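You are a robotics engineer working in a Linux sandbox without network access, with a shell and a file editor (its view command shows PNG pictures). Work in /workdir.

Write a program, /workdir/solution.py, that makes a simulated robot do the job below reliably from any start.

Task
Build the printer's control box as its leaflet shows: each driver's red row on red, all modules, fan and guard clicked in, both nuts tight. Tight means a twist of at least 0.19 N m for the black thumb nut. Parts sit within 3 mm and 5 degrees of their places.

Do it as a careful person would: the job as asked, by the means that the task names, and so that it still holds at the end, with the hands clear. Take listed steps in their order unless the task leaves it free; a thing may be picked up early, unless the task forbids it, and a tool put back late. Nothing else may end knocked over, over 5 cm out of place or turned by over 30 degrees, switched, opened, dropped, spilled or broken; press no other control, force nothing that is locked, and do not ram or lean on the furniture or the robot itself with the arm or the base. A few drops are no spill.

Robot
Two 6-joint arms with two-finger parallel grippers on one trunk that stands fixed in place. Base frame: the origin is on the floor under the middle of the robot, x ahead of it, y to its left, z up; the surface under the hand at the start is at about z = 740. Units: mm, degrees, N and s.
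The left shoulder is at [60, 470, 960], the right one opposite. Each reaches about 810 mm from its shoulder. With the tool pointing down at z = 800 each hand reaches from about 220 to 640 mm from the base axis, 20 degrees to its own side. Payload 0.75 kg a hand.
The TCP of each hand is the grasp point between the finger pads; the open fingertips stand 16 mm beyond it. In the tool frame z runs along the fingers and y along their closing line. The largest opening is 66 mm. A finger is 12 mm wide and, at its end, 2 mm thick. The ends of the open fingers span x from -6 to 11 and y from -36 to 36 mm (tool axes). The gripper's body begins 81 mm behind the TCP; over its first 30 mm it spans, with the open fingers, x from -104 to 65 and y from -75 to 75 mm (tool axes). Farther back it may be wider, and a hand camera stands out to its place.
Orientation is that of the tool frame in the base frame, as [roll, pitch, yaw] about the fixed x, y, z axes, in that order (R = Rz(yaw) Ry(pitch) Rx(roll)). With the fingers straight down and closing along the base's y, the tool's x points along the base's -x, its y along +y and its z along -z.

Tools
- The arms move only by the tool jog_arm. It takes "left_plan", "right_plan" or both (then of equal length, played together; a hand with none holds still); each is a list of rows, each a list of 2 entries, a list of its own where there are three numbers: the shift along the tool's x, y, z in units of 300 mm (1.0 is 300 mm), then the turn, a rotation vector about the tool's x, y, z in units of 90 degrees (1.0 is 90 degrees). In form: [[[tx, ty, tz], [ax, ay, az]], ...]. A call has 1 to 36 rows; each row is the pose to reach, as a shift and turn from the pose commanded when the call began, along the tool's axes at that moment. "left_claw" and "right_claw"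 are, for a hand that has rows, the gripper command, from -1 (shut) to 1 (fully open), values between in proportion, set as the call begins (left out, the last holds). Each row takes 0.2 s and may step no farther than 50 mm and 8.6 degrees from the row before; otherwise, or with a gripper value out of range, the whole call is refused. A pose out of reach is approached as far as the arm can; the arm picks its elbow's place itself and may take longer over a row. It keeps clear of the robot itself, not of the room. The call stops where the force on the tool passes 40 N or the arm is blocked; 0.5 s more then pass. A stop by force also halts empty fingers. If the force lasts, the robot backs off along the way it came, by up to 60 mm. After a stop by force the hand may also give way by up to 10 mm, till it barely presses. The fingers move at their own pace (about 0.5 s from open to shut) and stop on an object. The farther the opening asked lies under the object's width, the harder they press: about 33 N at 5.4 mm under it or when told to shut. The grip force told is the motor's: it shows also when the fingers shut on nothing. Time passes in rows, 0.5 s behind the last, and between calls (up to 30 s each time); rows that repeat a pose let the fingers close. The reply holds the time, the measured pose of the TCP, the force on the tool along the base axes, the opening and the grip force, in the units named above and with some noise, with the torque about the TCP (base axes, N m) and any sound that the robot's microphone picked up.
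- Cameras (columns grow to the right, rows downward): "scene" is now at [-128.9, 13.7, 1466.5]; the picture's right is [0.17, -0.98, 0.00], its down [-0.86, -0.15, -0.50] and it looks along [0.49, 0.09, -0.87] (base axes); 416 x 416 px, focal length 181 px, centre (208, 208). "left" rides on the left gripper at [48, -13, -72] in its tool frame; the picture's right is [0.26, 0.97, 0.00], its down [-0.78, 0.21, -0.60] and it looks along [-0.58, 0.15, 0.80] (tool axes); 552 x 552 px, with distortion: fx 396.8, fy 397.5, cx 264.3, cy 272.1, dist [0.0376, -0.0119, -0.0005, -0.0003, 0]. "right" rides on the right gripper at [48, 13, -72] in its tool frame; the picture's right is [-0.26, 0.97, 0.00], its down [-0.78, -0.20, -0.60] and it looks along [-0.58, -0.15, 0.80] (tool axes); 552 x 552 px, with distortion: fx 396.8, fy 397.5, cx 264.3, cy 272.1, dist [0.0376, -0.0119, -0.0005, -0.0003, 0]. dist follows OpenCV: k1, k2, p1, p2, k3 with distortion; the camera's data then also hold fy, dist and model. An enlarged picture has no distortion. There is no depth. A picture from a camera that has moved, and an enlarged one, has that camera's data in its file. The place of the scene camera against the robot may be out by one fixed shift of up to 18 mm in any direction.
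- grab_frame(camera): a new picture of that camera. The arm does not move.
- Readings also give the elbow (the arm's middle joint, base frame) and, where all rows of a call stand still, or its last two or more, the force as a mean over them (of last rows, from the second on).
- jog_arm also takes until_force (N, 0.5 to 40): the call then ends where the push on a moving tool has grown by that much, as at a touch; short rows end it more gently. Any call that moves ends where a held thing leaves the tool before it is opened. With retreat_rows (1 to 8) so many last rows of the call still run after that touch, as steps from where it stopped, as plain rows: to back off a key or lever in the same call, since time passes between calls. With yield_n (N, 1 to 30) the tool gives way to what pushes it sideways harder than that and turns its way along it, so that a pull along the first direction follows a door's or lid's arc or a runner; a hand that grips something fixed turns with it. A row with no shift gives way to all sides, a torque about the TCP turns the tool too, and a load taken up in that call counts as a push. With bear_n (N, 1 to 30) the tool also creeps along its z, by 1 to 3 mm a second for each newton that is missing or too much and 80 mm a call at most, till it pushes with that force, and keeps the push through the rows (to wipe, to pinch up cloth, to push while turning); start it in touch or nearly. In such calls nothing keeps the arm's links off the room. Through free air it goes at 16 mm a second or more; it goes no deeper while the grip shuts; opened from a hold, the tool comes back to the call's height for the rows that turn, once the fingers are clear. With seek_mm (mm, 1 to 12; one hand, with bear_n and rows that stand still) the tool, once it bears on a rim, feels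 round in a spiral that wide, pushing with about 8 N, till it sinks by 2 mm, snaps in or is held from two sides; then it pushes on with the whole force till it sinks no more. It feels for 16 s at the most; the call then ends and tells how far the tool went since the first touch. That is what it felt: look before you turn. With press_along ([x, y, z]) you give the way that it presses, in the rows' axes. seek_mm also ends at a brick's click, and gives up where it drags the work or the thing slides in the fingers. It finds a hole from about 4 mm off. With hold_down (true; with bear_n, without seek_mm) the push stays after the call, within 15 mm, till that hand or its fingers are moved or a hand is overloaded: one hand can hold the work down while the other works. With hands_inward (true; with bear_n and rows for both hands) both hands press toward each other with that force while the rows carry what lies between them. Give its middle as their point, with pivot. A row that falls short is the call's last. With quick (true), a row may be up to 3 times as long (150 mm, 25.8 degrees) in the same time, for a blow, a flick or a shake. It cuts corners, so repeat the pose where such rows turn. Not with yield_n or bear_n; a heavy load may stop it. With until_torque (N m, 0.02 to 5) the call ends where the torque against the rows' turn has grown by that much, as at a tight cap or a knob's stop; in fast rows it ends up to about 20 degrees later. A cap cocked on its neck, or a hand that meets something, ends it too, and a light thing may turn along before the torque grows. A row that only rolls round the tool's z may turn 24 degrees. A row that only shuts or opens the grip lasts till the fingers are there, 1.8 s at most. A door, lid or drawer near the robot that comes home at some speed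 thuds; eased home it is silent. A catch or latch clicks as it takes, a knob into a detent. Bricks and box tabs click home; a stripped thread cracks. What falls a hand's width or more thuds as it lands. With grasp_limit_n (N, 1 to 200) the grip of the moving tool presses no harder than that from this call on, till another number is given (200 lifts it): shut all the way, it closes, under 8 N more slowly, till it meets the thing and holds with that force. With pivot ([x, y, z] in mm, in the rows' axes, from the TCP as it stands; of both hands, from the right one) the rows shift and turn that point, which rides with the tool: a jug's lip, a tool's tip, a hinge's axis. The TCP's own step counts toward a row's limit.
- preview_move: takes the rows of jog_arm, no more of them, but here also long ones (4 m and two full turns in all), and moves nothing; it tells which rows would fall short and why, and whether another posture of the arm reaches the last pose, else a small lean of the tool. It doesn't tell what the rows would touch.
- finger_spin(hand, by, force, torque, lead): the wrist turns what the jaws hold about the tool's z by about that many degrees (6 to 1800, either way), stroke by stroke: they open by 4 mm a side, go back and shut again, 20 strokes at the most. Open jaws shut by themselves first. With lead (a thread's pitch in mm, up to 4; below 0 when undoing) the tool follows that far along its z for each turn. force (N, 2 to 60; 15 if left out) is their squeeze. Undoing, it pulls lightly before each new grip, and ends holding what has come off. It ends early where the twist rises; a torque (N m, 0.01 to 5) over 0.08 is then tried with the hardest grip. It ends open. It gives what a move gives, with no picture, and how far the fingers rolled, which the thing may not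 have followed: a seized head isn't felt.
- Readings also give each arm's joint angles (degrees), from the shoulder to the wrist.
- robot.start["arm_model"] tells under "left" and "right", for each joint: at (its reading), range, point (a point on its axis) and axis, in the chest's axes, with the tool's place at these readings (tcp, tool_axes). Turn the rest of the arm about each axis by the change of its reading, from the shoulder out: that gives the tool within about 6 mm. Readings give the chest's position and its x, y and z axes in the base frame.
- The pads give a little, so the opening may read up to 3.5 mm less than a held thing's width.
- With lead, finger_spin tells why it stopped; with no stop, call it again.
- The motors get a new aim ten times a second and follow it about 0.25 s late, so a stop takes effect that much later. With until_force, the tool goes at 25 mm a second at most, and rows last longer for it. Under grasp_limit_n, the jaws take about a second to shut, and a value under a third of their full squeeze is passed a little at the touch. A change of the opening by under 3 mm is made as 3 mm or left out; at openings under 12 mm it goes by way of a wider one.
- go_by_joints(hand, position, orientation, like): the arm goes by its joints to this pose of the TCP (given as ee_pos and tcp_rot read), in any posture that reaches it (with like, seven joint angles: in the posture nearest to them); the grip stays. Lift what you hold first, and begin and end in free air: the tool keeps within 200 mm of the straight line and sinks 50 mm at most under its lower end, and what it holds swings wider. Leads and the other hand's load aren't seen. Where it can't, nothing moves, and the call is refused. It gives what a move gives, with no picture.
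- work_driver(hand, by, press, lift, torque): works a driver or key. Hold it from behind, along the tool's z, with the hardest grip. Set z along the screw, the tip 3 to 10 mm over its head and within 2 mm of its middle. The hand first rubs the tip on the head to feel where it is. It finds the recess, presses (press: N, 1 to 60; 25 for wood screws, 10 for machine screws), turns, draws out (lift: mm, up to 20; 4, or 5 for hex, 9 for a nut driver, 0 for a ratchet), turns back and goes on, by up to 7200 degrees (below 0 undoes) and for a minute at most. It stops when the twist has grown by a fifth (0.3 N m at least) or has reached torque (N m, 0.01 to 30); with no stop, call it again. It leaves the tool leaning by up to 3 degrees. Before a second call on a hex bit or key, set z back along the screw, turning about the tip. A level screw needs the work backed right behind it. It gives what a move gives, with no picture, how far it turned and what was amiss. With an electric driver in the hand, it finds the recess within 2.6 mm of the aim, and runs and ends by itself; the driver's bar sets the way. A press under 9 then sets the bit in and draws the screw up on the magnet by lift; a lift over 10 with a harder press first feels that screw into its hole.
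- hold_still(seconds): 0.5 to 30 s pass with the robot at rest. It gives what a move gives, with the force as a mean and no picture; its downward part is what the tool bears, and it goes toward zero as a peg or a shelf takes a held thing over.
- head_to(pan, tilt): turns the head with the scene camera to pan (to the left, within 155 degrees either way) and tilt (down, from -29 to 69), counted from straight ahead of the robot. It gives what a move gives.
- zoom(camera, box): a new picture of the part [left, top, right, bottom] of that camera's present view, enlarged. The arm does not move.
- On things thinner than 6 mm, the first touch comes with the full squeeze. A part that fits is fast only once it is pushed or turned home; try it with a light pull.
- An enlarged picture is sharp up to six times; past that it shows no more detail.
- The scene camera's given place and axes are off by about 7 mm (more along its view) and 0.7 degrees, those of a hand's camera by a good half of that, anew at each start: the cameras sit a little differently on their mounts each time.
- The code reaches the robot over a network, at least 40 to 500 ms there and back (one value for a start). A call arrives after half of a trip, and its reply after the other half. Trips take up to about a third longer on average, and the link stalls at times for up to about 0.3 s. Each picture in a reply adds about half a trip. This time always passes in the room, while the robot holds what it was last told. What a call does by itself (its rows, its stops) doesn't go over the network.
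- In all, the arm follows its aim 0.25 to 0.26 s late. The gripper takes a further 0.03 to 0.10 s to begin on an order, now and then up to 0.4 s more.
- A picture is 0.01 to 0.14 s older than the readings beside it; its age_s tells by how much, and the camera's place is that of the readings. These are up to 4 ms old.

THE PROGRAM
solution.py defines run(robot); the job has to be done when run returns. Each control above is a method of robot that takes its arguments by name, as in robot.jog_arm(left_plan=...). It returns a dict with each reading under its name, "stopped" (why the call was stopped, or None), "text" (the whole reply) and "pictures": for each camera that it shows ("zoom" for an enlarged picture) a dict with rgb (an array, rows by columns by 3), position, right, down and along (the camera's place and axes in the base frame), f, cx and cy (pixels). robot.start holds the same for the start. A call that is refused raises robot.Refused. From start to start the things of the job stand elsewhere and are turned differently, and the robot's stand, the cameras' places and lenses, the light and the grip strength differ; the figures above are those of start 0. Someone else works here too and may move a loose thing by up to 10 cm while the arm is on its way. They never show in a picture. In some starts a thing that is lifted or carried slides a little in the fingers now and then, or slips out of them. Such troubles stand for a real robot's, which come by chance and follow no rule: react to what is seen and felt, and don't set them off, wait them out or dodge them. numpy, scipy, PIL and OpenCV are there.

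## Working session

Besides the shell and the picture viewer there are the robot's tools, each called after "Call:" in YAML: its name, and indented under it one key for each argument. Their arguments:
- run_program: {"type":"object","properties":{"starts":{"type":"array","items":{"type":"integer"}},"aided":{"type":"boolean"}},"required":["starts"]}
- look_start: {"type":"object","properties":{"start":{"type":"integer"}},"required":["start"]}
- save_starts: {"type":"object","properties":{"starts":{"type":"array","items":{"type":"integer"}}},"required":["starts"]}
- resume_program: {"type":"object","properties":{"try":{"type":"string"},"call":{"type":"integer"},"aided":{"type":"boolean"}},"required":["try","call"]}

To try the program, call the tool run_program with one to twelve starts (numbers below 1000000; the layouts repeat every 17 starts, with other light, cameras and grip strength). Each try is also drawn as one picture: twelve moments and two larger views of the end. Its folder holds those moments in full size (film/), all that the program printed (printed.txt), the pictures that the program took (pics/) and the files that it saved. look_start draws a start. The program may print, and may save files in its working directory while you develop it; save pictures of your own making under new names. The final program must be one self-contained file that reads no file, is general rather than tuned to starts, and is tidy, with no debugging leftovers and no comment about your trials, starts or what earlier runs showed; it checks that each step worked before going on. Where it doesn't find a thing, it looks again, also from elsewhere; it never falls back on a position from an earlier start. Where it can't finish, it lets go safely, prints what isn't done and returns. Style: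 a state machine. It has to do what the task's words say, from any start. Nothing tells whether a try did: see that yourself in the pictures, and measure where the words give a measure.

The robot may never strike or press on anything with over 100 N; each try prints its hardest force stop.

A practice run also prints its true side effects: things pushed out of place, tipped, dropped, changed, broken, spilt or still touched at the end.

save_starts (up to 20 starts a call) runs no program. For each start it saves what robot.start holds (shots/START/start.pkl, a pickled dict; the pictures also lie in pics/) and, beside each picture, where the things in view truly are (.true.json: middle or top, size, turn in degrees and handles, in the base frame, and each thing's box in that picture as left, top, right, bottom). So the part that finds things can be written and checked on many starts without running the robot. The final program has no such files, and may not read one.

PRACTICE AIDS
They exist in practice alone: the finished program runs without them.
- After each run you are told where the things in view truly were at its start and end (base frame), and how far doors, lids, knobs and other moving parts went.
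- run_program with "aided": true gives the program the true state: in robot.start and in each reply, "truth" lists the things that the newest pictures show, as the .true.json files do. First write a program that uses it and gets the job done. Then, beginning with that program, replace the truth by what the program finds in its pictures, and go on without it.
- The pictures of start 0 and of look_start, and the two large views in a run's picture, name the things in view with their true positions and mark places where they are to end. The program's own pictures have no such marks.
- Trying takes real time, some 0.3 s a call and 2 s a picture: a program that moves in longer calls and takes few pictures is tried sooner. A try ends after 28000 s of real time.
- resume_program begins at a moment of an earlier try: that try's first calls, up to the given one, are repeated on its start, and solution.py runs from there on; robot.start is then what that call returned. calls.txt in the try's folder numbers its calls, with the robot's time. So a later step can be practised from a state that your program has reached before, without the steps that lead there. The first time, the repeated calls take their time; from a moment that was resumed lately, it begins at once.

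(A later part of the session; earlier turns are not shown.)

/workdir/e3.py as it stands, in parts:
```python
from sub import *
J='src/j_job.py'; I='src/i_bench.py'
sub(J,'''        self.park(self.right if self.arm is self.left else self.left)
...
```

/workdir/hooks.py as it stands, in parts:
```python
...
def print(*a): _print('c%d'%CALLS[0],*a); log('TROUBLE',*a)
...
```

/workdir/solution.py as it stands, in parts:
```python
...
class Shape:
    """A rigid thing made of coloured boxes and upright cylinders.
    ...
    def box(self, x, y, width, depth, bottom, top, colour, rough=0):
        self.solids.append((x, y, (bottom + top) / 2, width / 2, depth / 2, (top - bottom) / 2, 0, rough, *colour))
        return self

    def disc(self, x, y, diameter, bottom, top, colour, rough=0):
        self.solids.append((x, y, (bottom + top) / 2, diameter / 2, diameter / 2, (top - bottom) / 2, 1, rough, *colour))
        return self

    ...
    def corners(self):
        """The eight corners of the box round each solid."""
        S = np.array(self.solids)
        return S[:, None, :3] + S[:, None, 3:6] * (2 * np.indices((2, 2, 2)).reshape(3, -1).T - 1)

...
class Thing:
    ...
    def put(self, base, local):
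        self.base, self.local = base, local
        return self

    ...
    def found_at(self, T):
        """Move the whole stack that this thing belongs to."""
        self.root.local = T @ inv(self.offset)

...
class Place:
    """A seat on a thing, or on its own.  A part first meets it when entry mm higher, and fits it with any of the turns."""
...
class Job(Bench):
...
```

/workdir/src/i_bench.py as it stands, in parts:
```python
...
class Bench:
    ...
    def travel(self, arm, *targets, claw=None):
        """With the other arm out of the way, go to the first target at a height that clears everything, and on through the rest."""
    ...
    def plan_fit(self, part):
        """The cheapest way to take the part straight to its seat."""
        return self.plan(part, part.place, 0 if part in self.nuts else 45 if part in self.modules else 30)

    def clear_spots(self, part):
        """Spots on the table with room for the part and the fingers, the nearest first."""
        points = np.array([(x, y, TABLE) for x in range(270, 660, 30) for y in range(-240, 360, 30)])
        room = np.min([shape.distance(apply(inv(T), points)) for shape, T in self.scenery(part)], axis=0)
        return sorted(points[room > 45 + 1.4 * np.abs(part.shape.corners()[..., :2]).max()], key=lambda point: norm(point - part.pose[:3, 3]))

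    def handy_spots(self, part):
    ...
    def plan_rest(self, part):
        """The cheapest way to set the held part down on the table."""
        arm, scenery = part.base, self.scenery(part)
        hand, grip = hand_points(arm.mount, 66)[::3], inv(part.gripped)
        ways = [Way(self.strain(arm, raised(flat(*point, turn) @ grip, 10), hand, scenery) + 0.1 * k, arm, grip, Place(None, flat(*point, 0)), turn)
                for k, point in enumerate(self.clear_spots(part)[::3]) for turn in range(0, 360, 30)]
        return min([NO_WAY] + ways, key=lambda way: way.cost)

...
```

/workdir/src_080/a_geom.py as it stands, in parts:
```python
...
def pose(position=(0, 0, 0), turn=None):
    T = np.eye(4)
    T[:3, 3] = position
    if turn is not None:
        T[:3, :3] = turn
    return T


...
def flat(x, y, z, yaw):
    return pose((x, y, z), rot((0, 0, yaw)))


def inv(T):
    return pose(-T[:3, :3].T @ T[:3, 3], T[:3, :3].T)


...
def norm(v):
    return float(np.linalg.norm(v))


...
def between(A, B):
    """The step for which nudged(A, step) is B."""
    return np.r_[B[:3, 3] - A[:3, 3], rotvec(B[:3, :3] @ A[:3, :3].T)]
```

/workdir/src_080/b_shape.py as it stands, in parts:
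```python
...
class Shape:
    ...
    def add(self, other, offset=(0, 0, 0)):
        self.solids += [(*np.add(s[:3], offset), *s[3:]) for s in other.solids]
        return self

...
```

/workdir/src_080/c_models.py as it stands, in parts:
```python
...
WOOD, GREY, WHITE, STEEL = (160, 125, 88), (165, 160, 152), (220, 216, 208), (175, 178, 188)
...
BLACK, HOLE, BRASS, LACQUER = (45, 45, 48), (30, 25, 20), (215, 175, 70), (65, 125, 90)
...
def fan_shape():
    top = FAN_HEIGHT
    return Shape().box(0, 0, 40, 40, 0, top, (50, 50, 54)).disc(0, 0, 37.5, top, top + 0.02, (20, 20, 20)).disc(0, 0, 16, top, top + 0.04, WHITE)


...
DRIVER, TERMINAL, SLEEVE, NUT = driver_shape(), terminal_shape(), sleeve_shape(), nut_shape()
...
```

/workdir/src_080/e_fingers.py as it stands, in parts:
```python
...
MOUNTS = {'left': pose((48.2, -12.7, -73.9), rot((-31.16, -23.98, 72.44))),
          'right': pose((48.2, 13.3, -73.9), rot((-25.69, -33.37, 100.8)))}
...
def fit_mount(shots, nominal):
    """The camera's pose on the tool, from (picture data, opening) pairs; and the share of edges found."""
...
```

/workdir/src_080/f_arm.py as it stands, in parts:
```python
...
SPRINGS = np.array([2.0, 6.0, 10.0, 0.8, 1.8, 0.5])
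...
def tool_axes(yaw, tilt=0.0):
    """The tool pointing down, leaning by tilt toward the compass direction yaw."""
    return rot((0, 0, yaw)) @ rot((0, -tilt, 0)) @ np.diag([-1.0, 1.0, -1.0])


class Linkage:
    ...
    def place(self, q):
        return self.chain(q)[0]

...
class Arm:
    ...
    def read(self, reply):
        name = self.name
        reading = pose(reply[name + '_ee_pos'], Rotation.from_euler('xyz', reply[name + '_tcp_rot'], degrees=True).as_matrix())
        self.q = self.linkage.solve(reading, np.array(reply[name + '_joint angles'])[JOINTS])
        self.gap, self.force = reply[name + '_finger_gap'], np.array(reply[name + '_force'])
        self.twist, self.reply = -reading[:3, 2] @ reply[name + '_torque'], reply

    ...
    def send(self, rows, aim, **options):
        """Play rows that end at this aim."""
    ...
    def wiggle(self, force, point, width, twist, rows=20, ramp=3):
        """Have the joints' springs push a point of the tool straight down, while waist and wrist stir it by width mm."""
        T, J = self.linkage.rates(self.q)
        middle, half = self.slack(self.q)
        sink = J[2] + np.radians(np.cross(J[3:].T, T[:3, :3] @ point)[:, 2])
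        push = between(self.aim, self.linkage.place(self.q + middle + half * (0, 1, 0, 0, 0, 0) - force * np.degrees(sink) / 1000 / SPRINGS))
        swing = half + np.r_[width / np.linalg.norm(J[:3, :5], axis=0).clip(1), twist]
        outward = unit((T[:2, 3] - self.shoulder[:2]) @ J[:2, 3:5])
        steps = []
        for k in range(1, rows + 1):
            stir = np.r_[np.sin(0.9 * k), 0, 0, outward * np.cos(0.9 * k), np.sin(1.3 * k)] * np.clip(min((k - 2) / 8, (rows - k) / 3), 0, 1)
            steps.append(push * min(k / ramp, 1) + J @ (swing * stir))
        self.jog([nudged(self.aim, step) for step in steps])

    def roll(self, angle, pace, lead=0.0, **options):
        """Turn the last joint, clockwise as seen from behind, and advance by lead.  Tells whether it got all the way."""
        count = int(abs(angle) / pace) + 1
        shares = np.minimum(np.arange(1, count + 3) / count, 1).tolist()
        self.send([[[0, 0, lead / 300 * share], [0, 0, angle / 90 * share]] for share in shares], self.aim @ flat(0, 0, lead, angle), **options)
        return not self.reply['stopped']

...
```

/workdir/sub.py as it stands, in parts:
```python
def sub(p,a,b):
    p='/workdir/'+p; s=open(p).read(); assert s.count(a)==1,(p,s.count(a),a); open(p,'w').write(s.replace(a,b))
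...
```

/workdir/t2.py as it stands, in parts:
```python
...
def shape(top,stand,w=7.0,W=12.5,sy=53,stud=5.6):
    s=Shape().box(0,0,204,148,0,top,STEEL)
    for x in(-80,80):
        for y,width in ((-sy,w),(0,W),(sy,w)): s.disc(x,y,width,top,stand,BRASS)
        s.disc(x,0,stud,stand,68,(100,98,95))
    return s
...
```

```bash
cd /workdir && cat src/a_geom.py src/b_shape.py src/c_models.py
```

```text
"""Builds the printer's control box, step by step as its leaflet shows.

Every part has a small 3-D model.  The head camera finds the parts roughly, the
hand cameras fit the models' edges to measure them against the fingers, and the
arms close the remaining gap by looking and moving in turn.  Lengths are in mm
and angles in degrees.  A pose is a 4 x 4 matrix.  A part's own x runs to the
right and its y away from the builder, as in the leaflet.
"""
import collections
import copy
import itertools
import re

import cv2
import numpy as np
from scipy.optimize import least_squares
from scipy.spatial.transform import Rotation

TABLE = 740.0
UP = np.array([0.0, 0.0, 1.0])


# ---------------------------------------------------------------- geometry

def pose(position=(0, 0, 0), turn=None):
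    T = np.eye(4)
    T[:3, 3] = position
    if turn is not None:
        T[:3, :3] = turn
    return T


def shift(x=0.0, y=0.0, z=0.0):
    return pose((x, y, z))


def rot(vector):
    return Rotation.from_rotvec(np.asarray(vector, float), degrees=True).as_matrix()


def rotvec(R):
    return Rotation.from_matrix(R[:3, :3]).as_rotvec(degrees=True)


def spin(angle):
    return pose(turn=rot((0, 0, angle)))


def flat(x, y, z, yaw):
    return pose((x, y, z), rot((0, 0, yaw)))


def inv(T):
    return pose(-T[:3, :3].T @ T[:3, 3], T[:3, :3].T)


def apply(T, points):
    return np.asarray(points, float) @ T[:3, :3].T + T[:3, 3]


def yaw_of(T):
    return np.degrees(np.arctan2(T[1, 0] - T[0, 1], T[0, 0] + T[1, 1]))


def tilt_of(T):
    return np.degrees(np.arccos(np.clip(T[2, 2], -1, 1)))


def wrap(angle, period=360.0):
    return (angle + period / 2) % period - period / 2


def unit(v):
    v = np.asarray(v, float)
    return v / np.maximum(np.linalg.norm(v, axis=-1, keepdims=True), 1e-9)


def norm(v):
    return float(np.linalg.norm(v))


def nudged(T, step):
    """T shifted by step[:3] and turned about its origin by step[3:], in the outer axes."""
    return pose(T[:3, 3] + step[:3], rot(step[3:]) @ T[:3, :3])


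def between(A, B):
    """The step for which nudged(A, step) is B."""
    return np.r_[B[:3, 3] - A[:3, 3], rotvec(B[:3, :3] @ A[:3, :3].T)]


# ---------------------------------------------------------------- solids

class Shape:
    """A rigid thing made of coloured boxes and upright cylinders.

    A rough solid's edges hold only from that far away.  Where there are variants, one of them is the exact shape.
    """

    def __init__(self, variants=()):
        self.solids, self.variants = [], variants

    def box(self, x, y, width, depth, bottom, top, colour, rough=0):
        self.solids.append((x, y, (bottom + top) / 2, width / 2, depth / 2, (top - bottom) / 2, 0, rough, *colour))
        return self

    def disc(self, x, y, diameter, bottom, top, colour, rough=0):
        self.solids.append((x, y, (bottom + top) / 2, diameter / 2, diameter / 2, (top - bottom) / 2, 1, rough, *colour))
        return self

    def frame(self, x, y, width, depth, wall, bottom, top, colour):
        for side in (-1, 1):
            self.box(x + side * (width - wall) / 2, y, wall, depth, bottom, top, colour)
            self.box(x, y + side * (depth - wall) / 2, width - 2 * wall, wall, bottom, top, colour)
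        return self

    def add(self, other, offset=(0, 0, 0)):
        self.solids += [(*np.add(s[:3], offset), *s[3:]) for s in other.solids]
        return self

    def corners(self):
        """The eight corners of the box round each solid."""
        S = np.array(self.solids)
        return S[:, None, :3] + S[:, None, 3:6] * (2 * np.indices((2, 2, 2)).reshape(3, -1).T - 1)

    def distance(self, points):
        """How far each point lies from the nearest solid."""
        S = np.array(self.solids, 'f4')
        offset = np.abs(points.astype('f4')[:, None] - S[:, :3])
        outside = np.maximum(offset - S[:, 3:6], 0) ** 2
        radial = np.maximum(np.hypot(offset[..., 0], offset[..., 1]) - S[:, 3], 0) ** 2
        return np.sqrt((np.where(S[:, 6] > 0, radial, outside[..., 0] + outside[..., 1]) + outside[..., 2]).min(1))

    def cast(self, origin, rays):
        """Nearest hit of each ray: its distance in ray lengths, and the colour seen there."""
        S = np.array(self.solids)
        depth = np.full(len(rays), np.inf)
        colour = np.zeros((len(rays), 3))
        rays = np.where(np.abs(rays) < 1e-9, 1e-9, rays)
        length = np.linalg.norm(rays, axis=1)
        to_middle = S[:, :3] - origin
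        reach = np.sqrt(np.maximum((to_middle ** 2).sum(1) - (S[:, 3:6] ** 2).sum(1), 0))
        inside = reach == 0
        along = to_middle.astype('f4') @ (rays / length[:, None]).T.astype('f4')
        k, n = np.nonzero((along > reach[:, None] - 0.01) | inside[:, None])
        o, d, half = -to_middle[k], rays[n], S[k, 3:6]
        near = (-np.sign(d) * half - o) / d
        far = (np.sign(d) * half - o) / d
        round_ = np.nonzero(S[k, 6])[0]
        if len(round_):
            a = (d[round_, :2] ** 2).sum(1)
            b = (d[round_, :2] * o[round_, :2]).sum(1)
            root = b * b - a * ((o[round_, :2] ** 2).sum(1) - half[round_, 0] ** 2)
            gap = np.where(root > 0, np.sqrt(np.abs(root)), -1e9)
            near[round_, 0] = near[round_, 1] = (-b - gap) / a
            far[round_, 0] = far[round_, 1] = (-b + gap) / a
        enter = np.maximum(np.maximum(near[:, 0], near[:, 1]), near[:, 2])
        leave = np.minimum(np.minimum(far[:, 0], far[:, 1]), far[:, 2])
        hit = np.nonzero((enter < leave) & (enter > 0))[0]
        hit = hit[np.argsort(-enter[hit], kind='stable')]
        shade = np.where(near[hit, 2] >= enter[hit], 1.0, np.where(near[hit, 0] >= enter[hit], 0.62, 0.58))
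        depth[n[hit]] = enter[hit]
        colour[n[hit]] = S[k[hit], 8:] * shade[:, None]
        return depth, colour

    def edge_points(self, origin, spacing):
        """Points on the edges that face origin, with their directions; spacing is an angle in radians."""
        S = np.array(self.solids)
        S = S[S[:, 7] < norm(origin)]
        starts, ends = [], []
        B = S[S[:, 6] == 0]
        for axis in range(3):
            i, j = (axis + 1) % 3, (axis + 2) % 3
            for si in (-1, 1):
                for sj in (-1, 1):
                    corner = np.zeros(3)
                    corner[[axis, i, j]] = -1, si, sj
                    a = B[:, :3] + B[:, 3:6] * corner
                    facing = (si * (origin[i] - a[:, i]) > 0) | (sj * (origin[j] - a[:, j]) > 0)
                    if i == 2 or j == 2:
                        facing &= (B[:, 5] > 0.05) | (corner[2] > 0)
                    corner[axis] = 1
                    starts.append(a[facing])
                    ends.append((B[:, :3] + B[:, 3:6] * corner)[facing])
        points, ways = [], []
        for x, y, z, radius, _, height in S[S[:, 6] == 1, :6]:
            toward = origin[:2] - (x, y)
            count = int(np.clip(6.3 * radius / (spacing * norm(origin - (x, y, z))), 8, 120))
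            angle = np.arange(count) * 2 * np.pi / count
            ring = np.c_[np.cos(angle), np.sin(angle), np.zeros(count)]
            for level in (z + height, z - height)[:1 + (height > 0.05)]:
                points.append((x, y, level) + radius * ring)
                ways.append(np.cross(UP, ring))
            if norm(toward) > 1.05 * radius:
                for side in (-1, 1):
                    a = np.arctan2(toward[1], toward[0]) + side * np.arccos(radius / norm(toward))
                    rim = np.array([[x + radius * np.cos(a), y + radius * np.sin(a), z]])
                    starts.append(rim - height * UP)
                    ends.append(rim + height * UP)
        a, b = np.vstack(starts), np.vstack(ends)
        seen = np.linalg.norm(unit(a - origin) - unit(b - origin), axis=1)
        count = np.minimum((seen / spacing + 0.35).astype(int), 150)
        index = np.repeat(np.arange(len(a)), count)
        share = (np.arange(len(index)) - np.repeat(np.cumsum(count) - count, count) + 0.5) / count[index]
        points.append(a[index] + (b - a)[index] * share[:, None])
        ways.append(unit(b - a)[index])
        return np.vstack(points), np.vstack(ways)


# ---------------------------------------------------------------- the parts

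WOOD, GREY, WHITE, STEEL = (160, 125, 88), (165, 160, 152), (220, 216, 208), (175, 178, 188)
RED, GREEN, BLUE, YELLOW = (200, 40, 42), (65, 160, 75), (35, 75, 165), (220, 170, 25)
ORANGE, PURPLE, TEAL, GOLD = (222, 115, 42), (105, 62, 160), (45, 125, 120), (205, 145, 35)
BLACK, HOLE, BRASS, LACQUER = (45, 45, 48), (30, 25, 20), (215, 175, 70), (65, 125, 90)

STUD_X, STUD_TOP = 80.0, 70.0
PLATE_TOP, BOARD_TOP, BOARD_THICKNESS, REST_TOP = 6.0, 19.6, 1.6, 14.0
HOOD_FOOT, HOOD_ROOF, COLLAR_TOP = 7.5, 55.7, 64.0
HOLDER_TOP, STRIP_TOP = 8.0, 6.0
SLEEVE_LENGTH, NUT_HEIGHT, FAN_HEIGHT, GUARD_HEIGHT = 40.0, 14.0, 20.0, 9.6
THREAD, PITCH = 6.0, 1.0


def plate_shape():
    shape = Shape().box(0, 0, 204, 148, 0, PLATE_TOP, STEEL)
    for x in (-STUD_X, STUD_X):
        for y, width in ((-53, 6.8), (0, 12), (53, 6.8)):
            shape.disc(x, y, width, PLATE_TOP, BOARD_TOP - BOARD_THICKNESS, BRASS)
        shape.disc(x, 0, 5.6, BOARD_TOP - BOARD_THICKNESS, STUD_TOP - 1, (100, 98, 95))
        shape.disc(x, 0, 4.1, STUD_TOP - 1, STUD_TOP, WHITE)
    return shape


def hood_shape():
    shape = Shape().box(0, 0, 200, 144, 0, HOOD_ROOF, ORANGE).frame(0, 0, 45.4, 45.4, 2.3, HOOD_ROOF, COLLAR_TOP, ORANGE)
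    for x, width in ((-STUD_X, 7.3), (0, 31.7), (STUD_X, 7.3)):
        shape.disc(x, 0, width, HOOD_ROOF, HOOD_ROOF + 0.02, HOLE)
    for k in range(-5, 6):
        shape.box(14 * k, -72, 2.7, 0.04, 17, 41, (60, 35, 15))
    return shape


def driver_shape():
    shape = Shape().box(0, 0, 17.5, 22.4, 2.47, 4.09, WHITE).box(0, 0, 11.96, 14.8, 4.09, 6.8, BLUE)
    for side, colour in ((-1, RED), (1, BLACK)):
        shape.box(6.4 * side, 0, 4.3, 22.35, 0, 2.47, colour).box(7.46 * side, 0, 2.58, 22.1, 4.09, 4.29, colour)
    for x in (-5.4, -1.8, 1.8, 5.4):
        shape.box(x, 0, 1.17, 14.8, 6.8, 15.85, BLUE)
    return shape


def sink_shape():
    shape = Shape().box(0, 0, 21.96, 21.9, 0, 3, GOLD)
    for x in np.linspace(-10.39, 10.39, 7):
        shape.box(x, 0, 1.18, 21.9, 3, 14, GOLD)
    return shape


def terminal_shape():
    shape = Shape().box(0, 0, 20.74, 12.83, 0, 14.36, GREEN)
    for x in (-7.5, -2.5, 2.5, 7.5):
        shape.disc(x, 0.2, 3.58, 14.36, 14.38, STEEL).box(x, -6.415, 3.05, 0.04, 5.1, 9.17, HOLE)
    return shape


def fuse_shape(colour):
    return Shape().box(0, 0, 18.7, 4.65, 0, 10.93, colour).box(0, 0, 19.3, 5.9, 10.93, 12.43, colour)


def guard_shape():
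    top, gap = GUARD_HEIGHT, (90, 75, 60)
    shape = Shape().box(0, 0, 45, 45, 0, top, WHITE).box(0, 0, 37, 37, top, top + 0.01, gap)
    for k, width in enumerate((34.5, 23.4, 12.3)):
        shape.disc(0, 0, width, top, top + 0.02 + 0.02 * k, WHITE).disc(0, 0, width - 4.4, top, top + 0.03 + 0.02 * k, gap)
    return shape.box(0, 0, 37, 2.2, top, top + 0.09, WHITE).box(0, 0, 2.2, 37, top, top + 0.09, WHITE)


def fan_shape():
    top = FAN_HEIGHT
    return Shape().box(0, 0, 40, 40, 0, top, (50, 50, 54)).disc(0, 0, 37.5, top, top + 0.02, (20, 20, 20)).disc(0, 0, 16, top, top + 0.04, WHITE)


def sleeve_shape():
    return Shape().disc(0, 0, 13.5, 0, SLEEVE_LENGTH, TEAL).disc(0, 0, 6.7, SLEEVE_LENGTH, SLEEVE_LENGTH + 0.02, (15, 40, 38))


def nut_shape():
    top, brass = NUT_HEIGHT, (170, 125, 45)
    lobed = [Shape().disc(0, 0, 23.1, 0, top, BLACK).disc(0, 0, 9.75, top, top + 0.02, brass) for _ in range(6)]
    for k in range(72):
        lobed[k % 6].disc(*rot((0, 0, 5 * k))[:2, 0] * 10.2, 5, 0, top, BLACK)
    return Shape(lobed).disc(0, 0, 25, 0, top, BLACK, rough=400).disc(0, 0, 9.7, top, top + 0.02, brass).disc(0, 0, 6.6, top, top + 0.04, HOLE)


class Module:
    """A plug-in module.  Its origin lies where its body meets the socket's rim."""

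    def __init__(self, name, shape, slot, place, socket, colour, rest, floor, width):
        self.name, self.shape, self.socket, self.colour = name, shape, socket, colour
        self.in_holder = np.array([(slot % 4 - 1.5) * 40, (1 - slot // 4) * 46, rest])
        self.on_board = np.array([*place, socket[2]])
        self.floor, self.width = floor, width


DRIVER, TERMINAL, SLEEVE, NUT = driver_shape(), terminal_shape(), sleeve_shape(), nut_shape()
RADIO = Shape().box(0, 0, 24.46, 15.47, 0, 10.7, PURPLE).box(0, 0, 15.36, 11.7, 10.7, 10.72, WHITE)
MODULES = [Module(f'driver {k + 1}', DRIVER, slot, (29 * (k - 2), 42.1), (4.5, 22.6, 7.8), RED, 16.6, 6.2, 14.8)
           for k, slot in enumerate((0, 1, 2, 3, 7))] + [
    Module('heater relay', Shape().box(0, 0, 18.62, 15.06, 0, 14.2, ORANGE), 6, (42, 0), (19.3, 15.35, 6.9), ORANGE, 15.57, 2, 15.1),
    Module('heat sink', sink_shape(), 5, (0, 0), (21.3, 21.3, 4.85), BLACK, 12.96, 2, 21.9),
    Module('radio module', RADIO, 4, (-42, 0), (23.3, 11.3, 6.85), PURPLE, 15.33, 1, 15.5),
    Module('yellow fuse', fuse_shape(YELLOW), 11, (61, -41.95), (19.9, 6.75, 8.85), YELLOW, 16.98, 2, 5.5),
    Module('red fuse', fuse_shape(RED), 10, (30, -41.95), (19.9, 6.75, 8.85), RED, 16.98, 2, 5.5),
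    Module('left terminal block', TERMINAL, 8, (-62, -41.95), (22.95, 13.3, 7.85), GREEN, 15.82, 2, 12.8),
    Module('right terminal block', TERMINAL, 9, (-30, -41.95), (22.95, 13.3, 7.85), GREEN, 15.82, 2, 12.8)]
CAPACITOR = (1, -41.95)


def board_shape():
    """The main board; its origin lies in the middle of its upper face."""
    shape = Shape().box(0, 0, 180, 124, -BOARD_THICKNESS, 0, LACQUER)
    shape.disc(*CAPACITOR, 15.9, 0, 22.1, BLACK).disc(*CAPACITOR, 12.1, 22.1, 22.12, WHITE)
    for x in (-79.2, 79.2):
        shape.disc(x, 0, 12, 0, 0.02, (215, 200, 130)).disc(x, 0, 6.6, 0, 0.04, HOLE)
    for module in MODULES:
        (x, y, top), (width, depth, _) = module.on_board, module.socket
        if module.shape is DRIVER:
            shape.frame(x - 6.4, y, width, depth, 1.45, 0, top, RED).frame(x + 6.4, y, width, depth, 1.45, 0, top, BLACK)
        else:
            shape.frame(x, y, width, depth, 2.3, 0, top, module.colour)
    return shape


def holder_shape():
    shape = Shape().box(0, 0, 166.7, 131.2, 0, HOLDER_TOP, GREY)
    for module in MODULES:
        x, y, top = module.in_holder
        for offset in (-6.4, 6.4) if module.shape is DRIVER else (0,):
            shape.box(x + offset, y, module.socket[0] + 0.7, module.socket[1] + 0.7, HOLDER_TOP, top, GREY)
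    return shape


def strip_shape():
    return Shape().box(0, 0, 92.7, 33, 0, STRIP_TOP, GREY)


def stand_shape():
    """The front of the platform that the robot stands on."""
    return Shape().box(-20, 0, 400, 1300, 0, 95, BLACK, rough=np.inf)


def rest_shape():
    """Room for the rest on which the main board waits."""
    return Shape().box(0, 0, 150, 110, 0, REST_TOP, WOOD, rough=np.inf)
```

```bash
cd /workdir && cat src/d_vision.py src/e_fingers.py src/g_survey.py
```

```text
# ---------------------------------------------------------------- fitting models to pictures

TONES = np.array([[0.33, 0.33, 0.33], [0.7, -0.7, 0.0], [-0.35, -0.35, 0.7]], 'f4').T


class Picture:
    """A picture without distortion, from a camera at the pose `at`."""

    def __init__(self, data, at):
        self.f, self.centre, self.at = data['f'], np.array([data['cx'], data['cy']]) - 0.5, at
        self.rgb = data['rgb']
        self.size = self.rgb.shape[0]
        self.tones = self.rgb.astype('f4') @ TONES
        self.clear = np.ones(self.rgb.shape[:2], np.uint8)
        self.reliefs = {}

    def within(self, frame):
        """The same picture for poses that are given in this frame."""
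        other = copy.copy(self)
        other.at = inv(frame) @ self.at
        return other

    def project(self, T, points):
        X = apply(inv(self.at) @ T, points)
        return X[:, :2] / np.maximum(X[:, 2:], 1.0) * self.f + self.centre

    def rays(self, pixels):
        return np.c_[(pixels - self.centre) / self.f, np.ones(len(pixels))] @ self.at[:3, :3].T

    def shows(self, pixels, margin=3):
        inside = ((pixels > margin) & (pixels < self.size - 1 - margin)).all(1)
        cell = np.clip(pixels, 0, self.size - 1).astype(int)
        return inside & (self.clear[cell[:, 1], cell[:, 0]] > 0)

    def trace(self, things, pixels):
        """Depth, colour and index of the thing (a shape with its pose) that each pixel should show."""
        rays = self.rays(pixels)
        depth, colour = np.full(len(rays), np.inf), np.tile(np.array(WOOD, float), (len(rays), 1))
        index = np.full(len(rays), -1)
        for k, (shape, T) in enumerate(things):
            d, c = shape.cast(apply(inv(T), self.at[:3, 3]), rays @ T[:3, :3])
            nearer = d < depth
            depth[nearer], colour[nearer], index[nearer] = d[nearer], c[nearer], k
        return depth, colour, index

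    def motion(self, T, points):
        """How the points' pixels move with a step of T (see nudged): an N x 2 x 6 array."""
        arm = points @ T[:3, :3].T
        X = (arm + T[:3, 3] - self.at[:3, 3]) @ self.at[:3, :3]
        lens = np.zeros((len(X), 2, 3))
        lens[:, 0, 0] = lens[:, 1, 1] = 1
        lens[:, :, 2] = -X[:, :2] / X[:, 2:]
        lens = lens @ self.at[:3, :3].T * (self.f / X[:, 2])[:, None, None]
        return np.concatenate([lens, np.cross(arm[:, None], lens) * np.pi / 180], axis=2)

    def outline(self, shape, T):
        """The box (left, top, right, bottom) that holds the shape's image."""
        pixels = self.project(T, shape.corners().reshape(-1, 3))
        return np.r_[pixels.min(0), pixels.max(0)]

    def hide(self, T, points, margin):
        """Leave out the convex patch that the points span, and margin pixels round it."""
        hull = cv2.convexHull(np.clip(self.project(T, points), -20000, 20000).astype(np.int32))
        cv2.fillConvexPoly(self.clear, hull, 0)
        cv2.polylines(self.clear, [hull], True, 0, 2 * int(margin) + 1)
        self.reliefs = {}

    def relief(self, factor, width):
        if (factor, width) not in self.reliefs:
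            size = self.size // factor
            crop = slice(0, size * factor)
            tones = cv2.resize(self.tones[crop, crop], (size, size), interpolation=cv2.INTER_AREA)
            clear = cv2.resize(self.clear[crop, crop] * 255, (size, size), interpolation=cv2.INTER_AREA) > 250
            self.reliefs[factor, width] = relief(tones, clear, width)
        return self.reliefs[factor, width]


def relief(tones, clear, width):
    """Local contrast, levelled so that no bright spot outweighs the rest."""
    weight = clear.astype('f4')[..., None]
    tones = tones * weight

    def mean(sigma):
        return cv2.GaussianBlur(tones, (0, 0), sigma) / (cv2.GaussianBlur(weight, (0, 0), sigma)[..., None] + 1e-3)

    detail = (mean(0.8) - mean(width)) * weight
    return detail / np.sqrt((detail ** 2).sum(2, keepdims=True) + 12.0 ** 2)


def sketch(pic, things, factor, width, beyond=0):
    """The relief that the first thing should give in the shrunk picture, with its corner and 3-D points."""
    shape, T = things[0]
    size = pic.size // factor
    box = (pic.outline(shape, T) / factor + (-6, -6, 7, 7)).astype(int)
    left, top, right, bottom = np.clip(box, -beyond, size + beyond)
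    if right - left < 14 or bottom - top < 14:
        return None
    rows, columns = np.mgrid[top:bottom, left:right]
    pixels = (np.c_[columns.ravel(), rows.ravel()] + 0.5) * factor - 0.5
    depth, colour, index = pic.trace(things, pixels)
    own = (index == 0).reshape(rows.shape)
    if own.sum() < 30:
        return None
    points = apply(inv(T), pic.at[:3, 3] + pic.rays(pixels) * np.where(index == 0, depth, 0)[:, None])
    near = cv2.dilate(own.astype(np.uint8), np.ones((9, 9), np.uint8))
    tones = colour.astype('f4').reshape(*rows.shape, 3) @ TONES
    return relief(tones, np.ones_like(own), width) * near[..., None], np.array([left, top]), points.reshape(*rows.shape, 3), own


def solve_points(pic, T, points, pixels, prior, noise):
    """The pose near the prior (pose, spreads) that lays the points on the pixels."""
    for scale in (6, 3, 1.5, 1, 1):
        miss = pixels - pic.project(T, points)
        weight = 1 / (1 + (miss ** 2).sum(1) / (scale * noise) ** 2) / noise ** 2
        J = pic.motion(T, points)
        stiffness = np.diag(1 / np.asarray(prior[1], float) ** 2)
        T = nudged(T, np.linalg.solve(np.einsum('nki,n,nkj->ij', J, weight, J) + stiffness,
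                                      np.einsum('nki,n,nk->i', J, weight, miss) + stiffness @ between(T, prior[0])))
    return T


def slide_match(pic, things, spread, reach, turns=(0,), sizes=(1,), detail=100):
    """Slide the first thing's sketch over the picture, by up to reach pixels.  Gives its pose and the likeness."""
    shape, T = things[0]
    box = pic.outline(shape, T)
    factor = int(np.clip(round(max(box[2:] - box[:2]) / detail), 1, 4))
    steps = int(min(reach, pic.size) / factor) + 1
    drawn = sketch(pic, things, factor, 4.0, min(steps, 40))
    if drawn is None:
        return T, 0.0
    pattern, corner, points, own = drawn
    seen = pic.relief(factor, 4.0)
    pad = steps + 41
    seen = cv2.copyMakeBorder(seen, pad, pad, pad, pad, cv2.BORDER_CONSTANT)
    height, width = own.shape
    left, top = corner + pad - steps
    window = seen[top:top + height + 2 * steps, left:left + width + 2 * steps]
    best = (-1.0, None)
    for turn in turns:
        for size in sizes:
            warp = cv2.getRotationMatrix2D((width / 2, height / 2), turn, size)
            warped = cv2.warpAffine(pattern, warp, (width, height))
            _, score, _, where = cv2.minMaxLoc(cv2.matchTemplate(window, warped, cv2.TM_CCORR))
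            score /= np.sqrt((warped ** 2).sum() * (pattern ** 2).sum()) + 1e-6
            if score > best[0]:
                warp[:, 2] += corner + where - steps
                best = (score, warp)
    rows, columns = np.nonzero(own)
    some = np.linspace(0, len(rows) - 1, 40).astype(int)
    pixels = (np.c_[columns[some], rows[some], np.ones(40)] @ best[1].T + 0.5) * factor - 0.5
    chosen = points[rows[some], columns[some]]
    start = nudged(T, np.r_[np.diff(pic.rays(np.array([pic.project(T, chosen).mean(0), pixels.mean(0)])), axis=0)[0]
                            * (inv(pic.at) @ T)[2, 3], 0, 0, 0])
    return solve_points(pic, start, chosen, pixels, (T, spread), 4.0 * factor), best[0]


def patch_match(pic, things, prior, factor, steps=5):
    """Refine the first thing's pose by sliding small patches of its sketch."""
    T = things[0][1]
    drawn = sketch(pic, things, factor, 3.0)
    if drawn is None:
        return T
    pattern, corner, points, own = drawn
    seen = cv2.copyMakeBorder(pic.relief(factor, 3.0), steps, steps, steps, steps, cv2.BORDER_CONSTANT)
    half = 10
    marks, pixels = [], []
    strength = cv2.cornerMinEigenVal(np.abs(pattern).sum(2) + pattern[..., 0] + pattern[..., 1], 9) * own
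    for _ in range(60):
        _, peak, _, (column, row) = cv2.minMaxLoc(strength)
        if peak < 1e-3:
            break
        cv2.circle(strength, (column, row), 8, 0, -1)
        top, left = max(row - half, 0), max(column - half, 0)
        patch = pattern[top:row + half + 1, left:column + half + 1]
        y, x = top + corner[1], left + corner[0]
        window = seen[y:y + patch.shape[0] + 2 * steps, x:x + patch.shape[1] + 2 * steps]
        _, score, _, where = cv2.minMaxLoc(cv2.matchTemplate(window, patch, cv2.TM_CCORR_NORMED))
        if score > 0.45:
            marks.append(points[row, column])
            pixels.append((corner + (column, row) + where - steps + 0.5) * factor - 0.5)
    if len(marks) < 4:
        return T
    return solve_points(pic, T, np.array(marks), np.array(pixels), prior, 0.8 * factor)


def visible_edges(pic, things, spacing):
    """The first thing's visible edge points, their normals in the picture, and the change of tone across them."""
    shape, T = things[0]
    points, ways = shape.edge_points(apply(inv(T), pic.at[:3, 3]), spacing / pic.f)
    pixels = pic.project(T, points)
    keep = np.nonzero(pic.shows(pixels))[0]
    depth = pic.trace(things, pixels[keep])[0]
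    keep = keep[depth > apply(inv(pic.at) @ T, points[keep])[:, 2] - 0.15]
    across = unit(pic.project(T, points[keep] + 0.1 * ways[keep]) - pixels[keep])[:, ::-1] * (1, -1)
    colour = pic.trace(things, np.vstack([pixels[keep] + 1.2 * across, pixels[keep] - 1.2 * across]))[1]
    change = (colour[:len(keep)] - colour[len(keep):]) @ TONES
    marked = np.linalg.norm(change, axis=1) > 12
    return points[keep[marked]], across[marked], unit(change[marked]), keep[marked]


def edge_profiles(pic, pixels, across, change, reach):
    """Along each normal, the peaks of the expected change of tone: their offsets and strengths (0 to 1)."""
    offsets = np.arange(-reach - 1.0, reach + 1.01, 0.5)
    line = pixels[:, None] + offsets[:, None] * across[:, None]
    tones = 0
    for side in (-1.5, 0, 1.5):
        where = (line + side * across[:, None, ::-1] * (1, -1)).astype('f4')
        tones = tones + cv2.remap(pic.tones, where, None, cv2.INTER_CUBIC, borderMode=cv2.BORDER_REPLICATE) / 3
    slope = (tones[:, 3:] - tones[:, :-3]) / 1.5
    rise = np.einsum('nkc,nc->nk', slope, change)
    size = np.linalg.norm(slope, axis=2) + 1e-6
    value = np.maximum(rise, 0) * np.sqrt(np.clip(rise / size, 0, 1))
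    before, here, after = value[:, :-2], value[:, 1:-1], value[:, 2:]
    peak = (here > before) & (here >= after)
    where = offsets[1:-4] + 0.75 + 0.25 * (after - before) / np.maximum(2 * here - before - after, 1e-6) * peak
    return where, peak * here ** 2 / (here ** 2 + 5.0 ** 2)


def nearest_peaks(where, strength, expected, width):
    pick = np.argmax(strength * np.exp(-0.5 * ((where - expected[:, None]) / width) ** 2), axis=1)
    rows = np.arange(len(pick))
    miss = where[rows, pick] - expected
    return miss, strength[rows, pick] / (1 + (miss / width) ** 2) ** 2


def edge_fit(pics, things, prior, reaches=(6, 3)):
    """Fit the first thing's edges.  Gives its pose, the share of edges found and the pose's stiffness."""
    shape, T = things[0]
    base = np.diag(1 / np.asarray(prior[1], float) ** 2)
    stiffness, share = base, 0.0
    for reach in reaches:
        rows = []
        for pic in pics:
            box = np.clip(pic.outline(shape, T), 0, pic.size)
            spacing = np.clip(max(box[2:] - box[:2]) / 50, 3, 8)
            points, across, change, _ = visible_edges(pic, [(shape, T)] + list(things[1:]), spacing)
            if len(points):
                rows.append((np.einsum('nk,nki->ni', across, pic.motion(T, points)),
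                             *edge_profiles(pic, pic.project(T, points), across, change, reach)))
        if sum(len(row[0]) for row in rows) < 12:
            return T, 0.0, base
        J, where, strength = (np.vstack(part) for part in zip(*rows))
        step, trust = np.zeros(6), min(1.0, 150 / len(J))
        for width in np.geomspace(0.6 * reach, 0.8, 6):
            miss, weight = nearest_peaks(where, strength, J @ step, width)
            stiffness = J.T @ (J * weight[:, None]) * trust + base
            step += np.linalg.solve(stiffness, J.T @ (weight * miss) * trust + base @ (between(T, prior[0]) - step))
        miss, weight = nearest_peaks(where, strength, J @ step, 1.5)
        T, share = nudged(T, step), weight.mean()
    return T, share, stiffness


def locate(pic, things, doubt, spread):
    """Fit the first thing, which may lie doubt mm from its given pose.  Gives its pose and the share of edges found."""
    shape, T = things[0]
    prior, others = (T, spread), list(things[1:])
    reach = doubt * pic.f / norm(T[:3, 3] - pic.at[:3, 3])
    if reach > 14:
        turn = min(2 * spread[5], 9)
        T, _ = slide_match(pic, things, spread, reach, (-turn, -turn / 2, 0, turn / 2, turn), (0.94, 1, 1.06))
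    if reach > 5:
        box = np.clip(pic.outline(shape, T), 0, pic.size)
        factor = int(np.clip(max(box[2:] - box[:2]) / 130, 1, 3))
        for factor in (factor, max(factor - 1, 1 + (factor > 1))):
            T = patch_match(pic, [(shape, T)] + others, prior, factor)
    return max((edge_fit([pic], [(variant, T)] + others, prior)[:2] for variant in shape.variants or [shape]), key=lambda fit: fit[1])


# ---------------------------------------------------------------- the fingers as their own camera sees them

MOUNTS = {'left': pose((48.2, -12.7, -73.9), rot((-31.16, -23.98, 72.44))),
          'right': pose((48.2, 13.3, -73.9), rot((-25.69, -33.37, 100.8)))}
TIP_X, TIP_Z = 2.1, 16.0
# Corners of a finger in the tool frame, with y counted outward from its pad.
TIP_FRONT, TIP_BACK, TIP_OUTER = (7.03, -0.06, 16), (-2.85, 0, 16.4), (7.03, 2.44, 16)
SHANK_OUTER, SHANK_BACK = (15.17, 19.65, -24), (-17.21, 3.95, -24)
BLADE = np.array([TIP_FRONT, TIP_BACK, TIP_OUTER, (-2.85, 2.5, 16.4), (17, 4.5, -33), (17, 23.5, -33), (-28, 6.5, -54), (-28, 25, -54)])
KNUCKLE = np.array([(x, y, z) for x, z in ((13, -30), (23, -42), (27, -49), (22, -66), (-28, -54)) for y in (5 - (z + 33) / 8.5, 26.5)])


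def finger(points, side, gap):
    return np.asarray(points, float) * (1, side, 1) + (0, side * gap / 2, 0)


def hide_fingers(pic, tool, gap):
    for side in (-1, 1):
        for piece in (BLADE, KNUCKLE):
            pic.hide(tool, finger(piece, side, gap), 2 + pic.f / 300)


def lattice(low, high, spacing):
    return np.stack(np.meshgrid(*(np.linspace(a, b, int((b - a) / spacing) + 2) for a, b in zip(low, high))), 3).reshape(-1, 3)


def hand_points(mount, gap):
    """Points all over the fingers, the camera and the gripper's body, in the tool frame."""
    share = np.r_[np.linspace(0, 0.5, 8), 0.65, 0.8, 1][:, None, None]
    blade = (BLADE[:4] + share * (BLADE[[4, 6, 5, 7]] - BLADE[:4])).reshape(-1, 3)
    fingers = [finger(np.vstack([blade, KNUCKLE]), side, gap) for side in (-1, 1)]
    return np.vstack(fingers + [apply(mount, lattice((-22, -22, -20), (22, 22, 0), 14)), lattice((-104, -75, -111), (65, 75, -81), 31)])


def finger_edges(gap):
    """Points on the fingers' outlines, the outlines' directions, and the way into the finger."""
    points, ways, inward = [], [], []
    for side in (-1, 1):
        for a, b, count, way_in in ((TIP_FRONT, TIP_BACK, 8, (0, 1, -1)), (TIP_BACK, SHANK_BACK, 16, (1, 1, 0)),
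                                    (TIP_OUTER, SHANK_OUTER, 16, (-1, -1, 0))):
            a, b = finger([a, b], side, gap)
            points += list(a + (b - a) * np.linspace(0.1, 0.9, count)[:, None])
            ways += [unit(b - a)] * count
            inward += [np.multiply(way_in, (1, side, 1))] * count
    return np.array(points), np.array(ways), np.array(inward)


def fit_mount(shots, nominal):
    """The camera's pose on the tool, from (picture data, opening) pairs; and the share of edges found."""
    pics = [(Picture(data, nominal), gap) for data, gap in shots]
    base = np.diag(1 / np.array([4, 4, 4, 0.4, 0.4, 0.4]) ** 2)
    brighter = unit((1, 0.1, -0.15))
    to_camera = nominal[:3, 3]
    frame = start = pose(to_camera)
    for reach in (40, 24, 12, 5, 3):
        rows = []
        for pic, gap in pics:
            points, ways, inward = finger_edges(gap)
            points = points - to_camera
            pixels = pic.project(frame, points)
            across = unit(pic.project(frame, points + 0.1 * ways) - pixels)[:, ::-1] * (1, -1)
            across *= -np.sign(((pic.project(frame, points + 0.1 * inward) - pixels) * across).sum(1))[:, None]
            where, strength = edge_profiles(pic, pixels, across, np.tile(brighter, (len(pixels), 1)), reach)
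            inner = cv2.remap(pic.tones[..., 0], (pixels[:, None] + (where[..., None] - 3) * across[:, None]).astype('f4'), None, cv2.INTER_LINEAR)
            rows.append((np.einsum('nk,nki->ni', across, pic.motion(frame, points)), where,
                         strength * pic.shows(pixels)[:, None] / (1 + (inner / 70) ** 4)))
        J, where, strength = (np.vstack(part) for part in zip(*rows))
        step = np.zeros(6)
        for width in np.geomspace(0.7 * reach, 1.0, 10):
            miss, weight = nearest_peaks(where, strength, J @ step, width)
            step += np.linalg.solve(J.T @ (J * weight[:, None]) + base, J.T @ (weight * miss) + base @ (between(frame, start) - step))
        frame = nudged(frame, step)
    return start @ inv(frame) @ nominal, nearest_peaks(where, strength, J @ step, 1.5)[1].mean()


# ---------------------------------------------------------------- the table as the head camera sees it

FAR, LEFT = 730.0, 480.0
SPOTS = list(itertools.product((325, 595), (-212, 65, 342)))


def camera_pose(data):
    axes = np.column_stack([data['right'], data['down'], data['along']])
    return pose(data['position'], Rotation.from_matrix(axes).as_matrix())


def top_view(pics):
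    """The pictures of one camera as a single one that looks straight down, with a pixel for each mm of table."""
    x, y, z = pics[0].at[:3, 3]
    size = 960
    data = {'f': z - TABLE, 'cx': LEFT + 60 - y, 'cy': FAR + 190 - x, 'rgb': np.zeros((size, size, 3), np.uint8)}
    at = pose((x, y, z), [[0, -1, 0], [-1, 0, 0], [0, 0, -1]])
    rows, columns = np.mgrid[:size, :size]
    ground = at[:3, 3] + data['f'] * Picture(data, at).rays(np.c_[columns.ravel(), rows.ravel()])
    total, count = np.zeros((size, size, 3), 'f4'), np.zeros((size, size, 1), 'f4')
    for pic in pics:
        where = pic.project(np.eye(4), ground).reshape(size, size, 2).astype('f4')
        weight = np.maximum(np.minimum(where - 1, pic.size - 2 - where).min(2, keepdims=True), 0) ** 2
        total += weight * cv2.remap(pic.rgb, where, None, cv2.INTER_CUBIC)
        count += weight
    view = Picture(dict(data, rgb=(total / (count + 1e-6)).astype(np.uint8)), at)
    view.clear = (count[..., 0] > 0).astype(np.uint8)
    return view


def colour_match(pic, things):
    """How well the hue and the brightness of the first thing agree with the picture, from 0 to 1."""
    box = np.clip(pic.outline(*things[0]), 0, pic.size)
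    pixels = np.stack(np.meshgrid(np.linspace(box[0], box[2], 30), np.linspace(box[1], box[3], 30)), 2).reshape(-1, 2)
    pixels = pixels[pic.shows(pixels)]
    _, colour, index = pic.trace(things, pixels)
    if (index == 0).sum() < 10:
        return 0.0
    seen = pic.rgb[pixels[:, 1].round().astype(int), pixels[:, 0].round().astype(int)]
    ratio = np.log(seen[index == 0].mean(0) + 20) - np.log(colour[index == 0].mean(0) + 20)
    return float(np.exp(-0.5 * (((ratio - ratio.mean()) ** 2).sum() / 0.3 ** 2 + (ratio.mean() + 0.25) ** 2 / 0.5 ** 2)))


def search(pic, shape, starts, reach, play=0.1):
    """The best pose for the shape within reach pixels of one of the starts, and its merit.  Height and tilt may be out by play."""
    spread, sizes = (500, 500, 2 * play, 0.1, 0.1, 30), (0.9, 1, 1.1) if play > 1 else (1,)
    found = [slide_match(pic, [(shape, T)], spread, reach, sizes=sizes, detail=40) for T in starts]
    best, tried = (None, 0.0), []
    for T, _ in sorted(found, key=lambda entry: -entry[1]):
        if len(tried) >= 6 or any(norm(between(T, other) / (15, 15, 30, 20, 20, 20)) < 1 for other in tried):
            continue
        tried.append(T)
        T, _ = slide_match(pic, [(shape, T)], spread, 15, np.arange(-9, 10, 3), np.sqrt(sizes))
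        prior = (T, (10, 10, play, play, play, 10))
        if play > 1:
            T, share = locate(pic, [(shape, T)], 5, prior[1])
        else:
            T, share, _ = edge_fit([pic], [(shape, T)], prior, (4, 2))
        _, likeness = slide_match(pic, [(shape, T)], spread, 1)
        merit = (share * max(likeness, 0) * colour_match(pic, [(shape, T)])) ** (1 / 3)
        if merit > best[1]:
            best = (T, merit)
    return best
```

```bash
cd /workdir && cat src/*.py > /tmp/final.py && python - <<'EOF'
import ast,re,collections
s=open('/tmp/final.py').read()
t=ast.parse(s)
names=collections.Counter(re.findall(r'[A-Za-z_]\w*',s))
defs=set()
for n in ast.walk(t):
    if isinstance(n,(ast.FunctionDef,ast.ClassDef)): defs.add(n.name)
    if isinstance(n,ast.Name) and isinstance(n.ctx,ast.Store): defs.add(n.id)
    if isinstance(n,ast.Attribute) and isinstance(n.ctx,ast.Store): defs.add(n.attr)
    if isinstance(n,ast.alias): defs.add((n.asname or n.name).split('.')[0])
print('once:',[d for d in defs if names[d]==1])
for f in ast.walk(t):
    if isinstance(f,ast.FunctionDef):
        st={n.id for n in ast.walk(f) if isinstance(n,ast.Name) and isinstance(n.ctx,ast.Store)}|{a.arg for a in f.args.args}
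        ld={n.id for n in ast.walk(f) if isinstance(n,ast.Name) and isinstance(n.ctx,ast.Load)}
        u=st-ld-{'_','self'}
        if u: print(f.name,u)
print(max(map(len,s.split('\n'))), sum(len(l)>140 for l in s.split('\n')))
for i,l in enumerate(s.split('\n')):
    if len(l)>140: print(i+1,len(l),l.strip()[:70])
EOF
python -m pyflakes /tmp/final.py 2>&1 | head; head -5 runs/082_start166/calls.txt; tail -3 runs/082_start166/calls.txt | cut -c1-300
```

```text
once: ['run']
148 9
281 145 return Shape().box(0, 0, 40, 40, 0, top, (50, 50, 54)).disc(0, 0, 37.5
293 143 return Shape(lobed).disc(0, 0, 25, 0, top, BLACK, rough=400).disc(0, 0
689 147 inner = cv2.remap(pic.tones[..., 0], (pixels[:, None] + (where[..., No
939 141 push = between(self.aim, self.linkage.place(self.q + middle + half * (
944 141 stir = np.r_[np.sin(0.9 * k), 0, 0, outward * np.cos(0.9 * k), np.sin(
952 144 self.send([[[0, 0, lead / 300 * share], [0, 0, angle / 90 * share]] fo
1388 146 return np.inf if tight > 2 else 0.3 * max(30 - spare, 0) + 2 * max(4 -
1418 142 return sorted(points[room > 45 + 1.4 * np.abs(part.shape.corners()[...
1443 148 ways = [Way(self.strain(arm, raised(flat(*point, turn) @ grip, 10), ha
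python3.13: No module named pyflakes
1 2.2 s go_by_joints
2 3.8 s go_by_joints
3 4.9 s head_to
4 5.0 s grab_frame
5 5.1 s zoom
1023 2035.3 s jog_arm
1024 2036.2 s jog_arm
1025 2037.8 s jog_arm
```

```bash
cd /workdir && cat > e4.py <<'EOF'
from sub import *
sub('src/a_geom.py','''right and its y away from the builder, as in the leaflet.
''','''right and its y away from the builder, as in the leaflet.  The class Job at the
end is the state machine.
''')
C='src/c_models.py'
sub(C,'''    return Shape().box(0, 0, 40, 40, 0, top, (50, 50, 54)).disc(0, 0, 37.5, top, top + 0.02, (20, 20, 20)).disc(0, 0, 16, top, top + 0.04, WHITE)''',
'''    shape = Shape().box(0, 0, 40, 40, 0, top, (50, 50, 54))
    return shape.disc(0, 0, 37.5, top, top + 0.02, (20, 20, 20)).disc(0, 0, 16, top, top + 0.04, WHITE)''')
sub(C,'''    return Shape(lobed).disc(0, 0, 25, 0, top, BLACK, rough=400).disc(0, 0, 9.7,''','''    shape = Shape(lobed).disc(0, 0, 25, 0, top, BLACK, rough=400)
    return shape.disc(0, 0, 9.7,''')
sub('src/e_fingers.py','''            inner = cv2.remap(pic.tones[..., 0], (pixels[:, None] + (where[..., None] - 3) * across[:, None]).astype('f4'), None, cv2.INTER_LINEAR)
''','''            inside = pixels[:, None] + (where[..., None] - 3) * across[:, None]
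            inner = cv2.remap(pic.tones[..., 0], inside.astype('f4'), None, cv2.INTER_LINEAR)
''')
F='src/f_arm.py'
sub(F,'''        push = between(self.aim, self.linkage.place(self.q + middle + half * (0, 1, 0, 0, 0, 0) - force * np.degrees(sink) / 1000 / SPRINGS))
''','''        sprung = force * np.degrees(sink) / 1000 / SPRINGS
        push = between(self.aim, self.linkage.place(self.q + middle + half * (0, 1, 0, 0, 0, 0) - sprung))
''')
sub(F,'''            stir = np.r_[np.sin(0.9 * k), 0, 0, outward * np.cos(0.9 * k), np.sin(1.3 * k)] * np.clip(min((k - 2) / 8, (rows - k) / 3), 0, 1)
''','''            fade = np.clip(min((k - 2) / 8, (rows - k) / 3), 0, 1)
            stir = np.r_[np.sin(0.9 * k), 0, 0, outward * np.cos(0.9 * k), np.sin(1.3 * k)] * fade
''')
sub(F,'''        self.send([[[0, 0, lead / 300 * share], [0, 0, angle / 90 * share]] for share in shares], self.aim @ flat(0, 0, lead, angle), **options)
''','''        rows = [[[0, 0, lead / 300 * share], [0, 0, angle / 90 * share]] for share in shares]
        self.send(rows, self.aim @ flat(0, 0, lead, angle), **options)
''')
I='src/i_bench.py'
sub(I,'''        return np.inf if tight > 2 else 0.3 * max(30 - spare, 0)''','''        if tight > 2:
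            return np.inf
        return 0.3 * max(30 - spare, 0)''')
sub(I,'''        return sorted(points[room > 45 + 1.4 * np.abs(part.shape.corners()[..., :2]).max()], key=lambda point: norm(point - part.pose[:3, 3]))
''','''        size = np.abs(part.shape.corners()[..., :2]).max()
        return sorted(points[room > 45 + 1.4 * size], key=lambda point: norm(point - part.pose[:3, 3]))
''')
sub(I,'''hand, scenery) + 0.1 * k, arm, grip, Place(None, flat(*point, 0)), turn)
''','''hand, scenery) + 0.1 * k,
                    arm, grip, Place(None, flat(*point, 0)), turn)
''')
EOF
cat src/*.py > /tmp/before.py; python e4.py && cat src/*.py > solution.py && diff /tmp/before.py solution.py | grep -c '^[<>]'; python - <<'EOF'
import sys,pickle,glob,numpy as np,importlib.util
def load(p,n):
    s=importlib.util.spec_from_file_location(n,p); m=importlib.util.module_from_spec(s); s.loader.exec_module(m); return m
A,B=load('/tmp/before.py','A'),load('/workdir/solution.py','B')
start=pickle.load(open(sorted(glob.glob('/workdir/shots/*/start.pkl'))[0],'rb'))
class R:
    Refused=type('Refused',(Exception,),{})
    def __init__(s): s.start=start; s.sent=[]
    def jog_arm(s,**k): s.sent.append(k); return dict(start,stopped=None,text='')
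out=[]
for m in (A,B):
    r=R(); j=m.Job(r); a=j.left
    a.wiggle(8,m.TIP,1.2,0.6); a.roll(100,10,1.0,until_torque=0.1)
    for t,(x,y) in zip((j.hood,j.holder,j.plate,j.board,j.strip,j.fan,j.guard,*j.nuts),((640,315),(460,-170),(300,30),(373,297),(620,-200),(615,118),(621,33),(600,-60),(600,-100))):
        t.found_at(m.flat(x,y,t.pose[2,3],-90))
    w=j.plan_fit(j.fan); sp=j.clear_spots(j.fan)
    j.fan.put(a,m.inv(w.grip)); j.fan.gripped=j.fan.local; w2=j.plan_rest(j.fan)
    shots=[(dict(start['pictures']['left']),66)]
    mt=m.fit_mount(shots,m.MOUNTS['left'])
    j.travel(j.right,m.pose((400,-100,900),m.tool_axes(0))) if 0 else None
    out.append((repr(r.sent),w.cost,w2.cost,np.array(sp).sum(),mt[0].sum(),repr(m.fan_shape().solids),repr(m.NUT.solids)))
print([a==b for a,b in zip(*out)], out[1][1:5])
s=open('/workdir/solution.py').read(); print(max(map(len,s.split('\n'))), s.count('open('), s.count('pickle'), s.count('truth'), s.count('print('))
EOF
rm -rf src_083; cp -r src src_083; cp solution.py final_083.py
```

```text
31
[True, np.True_, np.True_, np.True_, np.True_, True, True] (np.float64(16.024755915665356), np.float64(1.155618832713409), np.float64(30010.0), np.float64(-35.789168586791426))
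139 0 0 0 3
```

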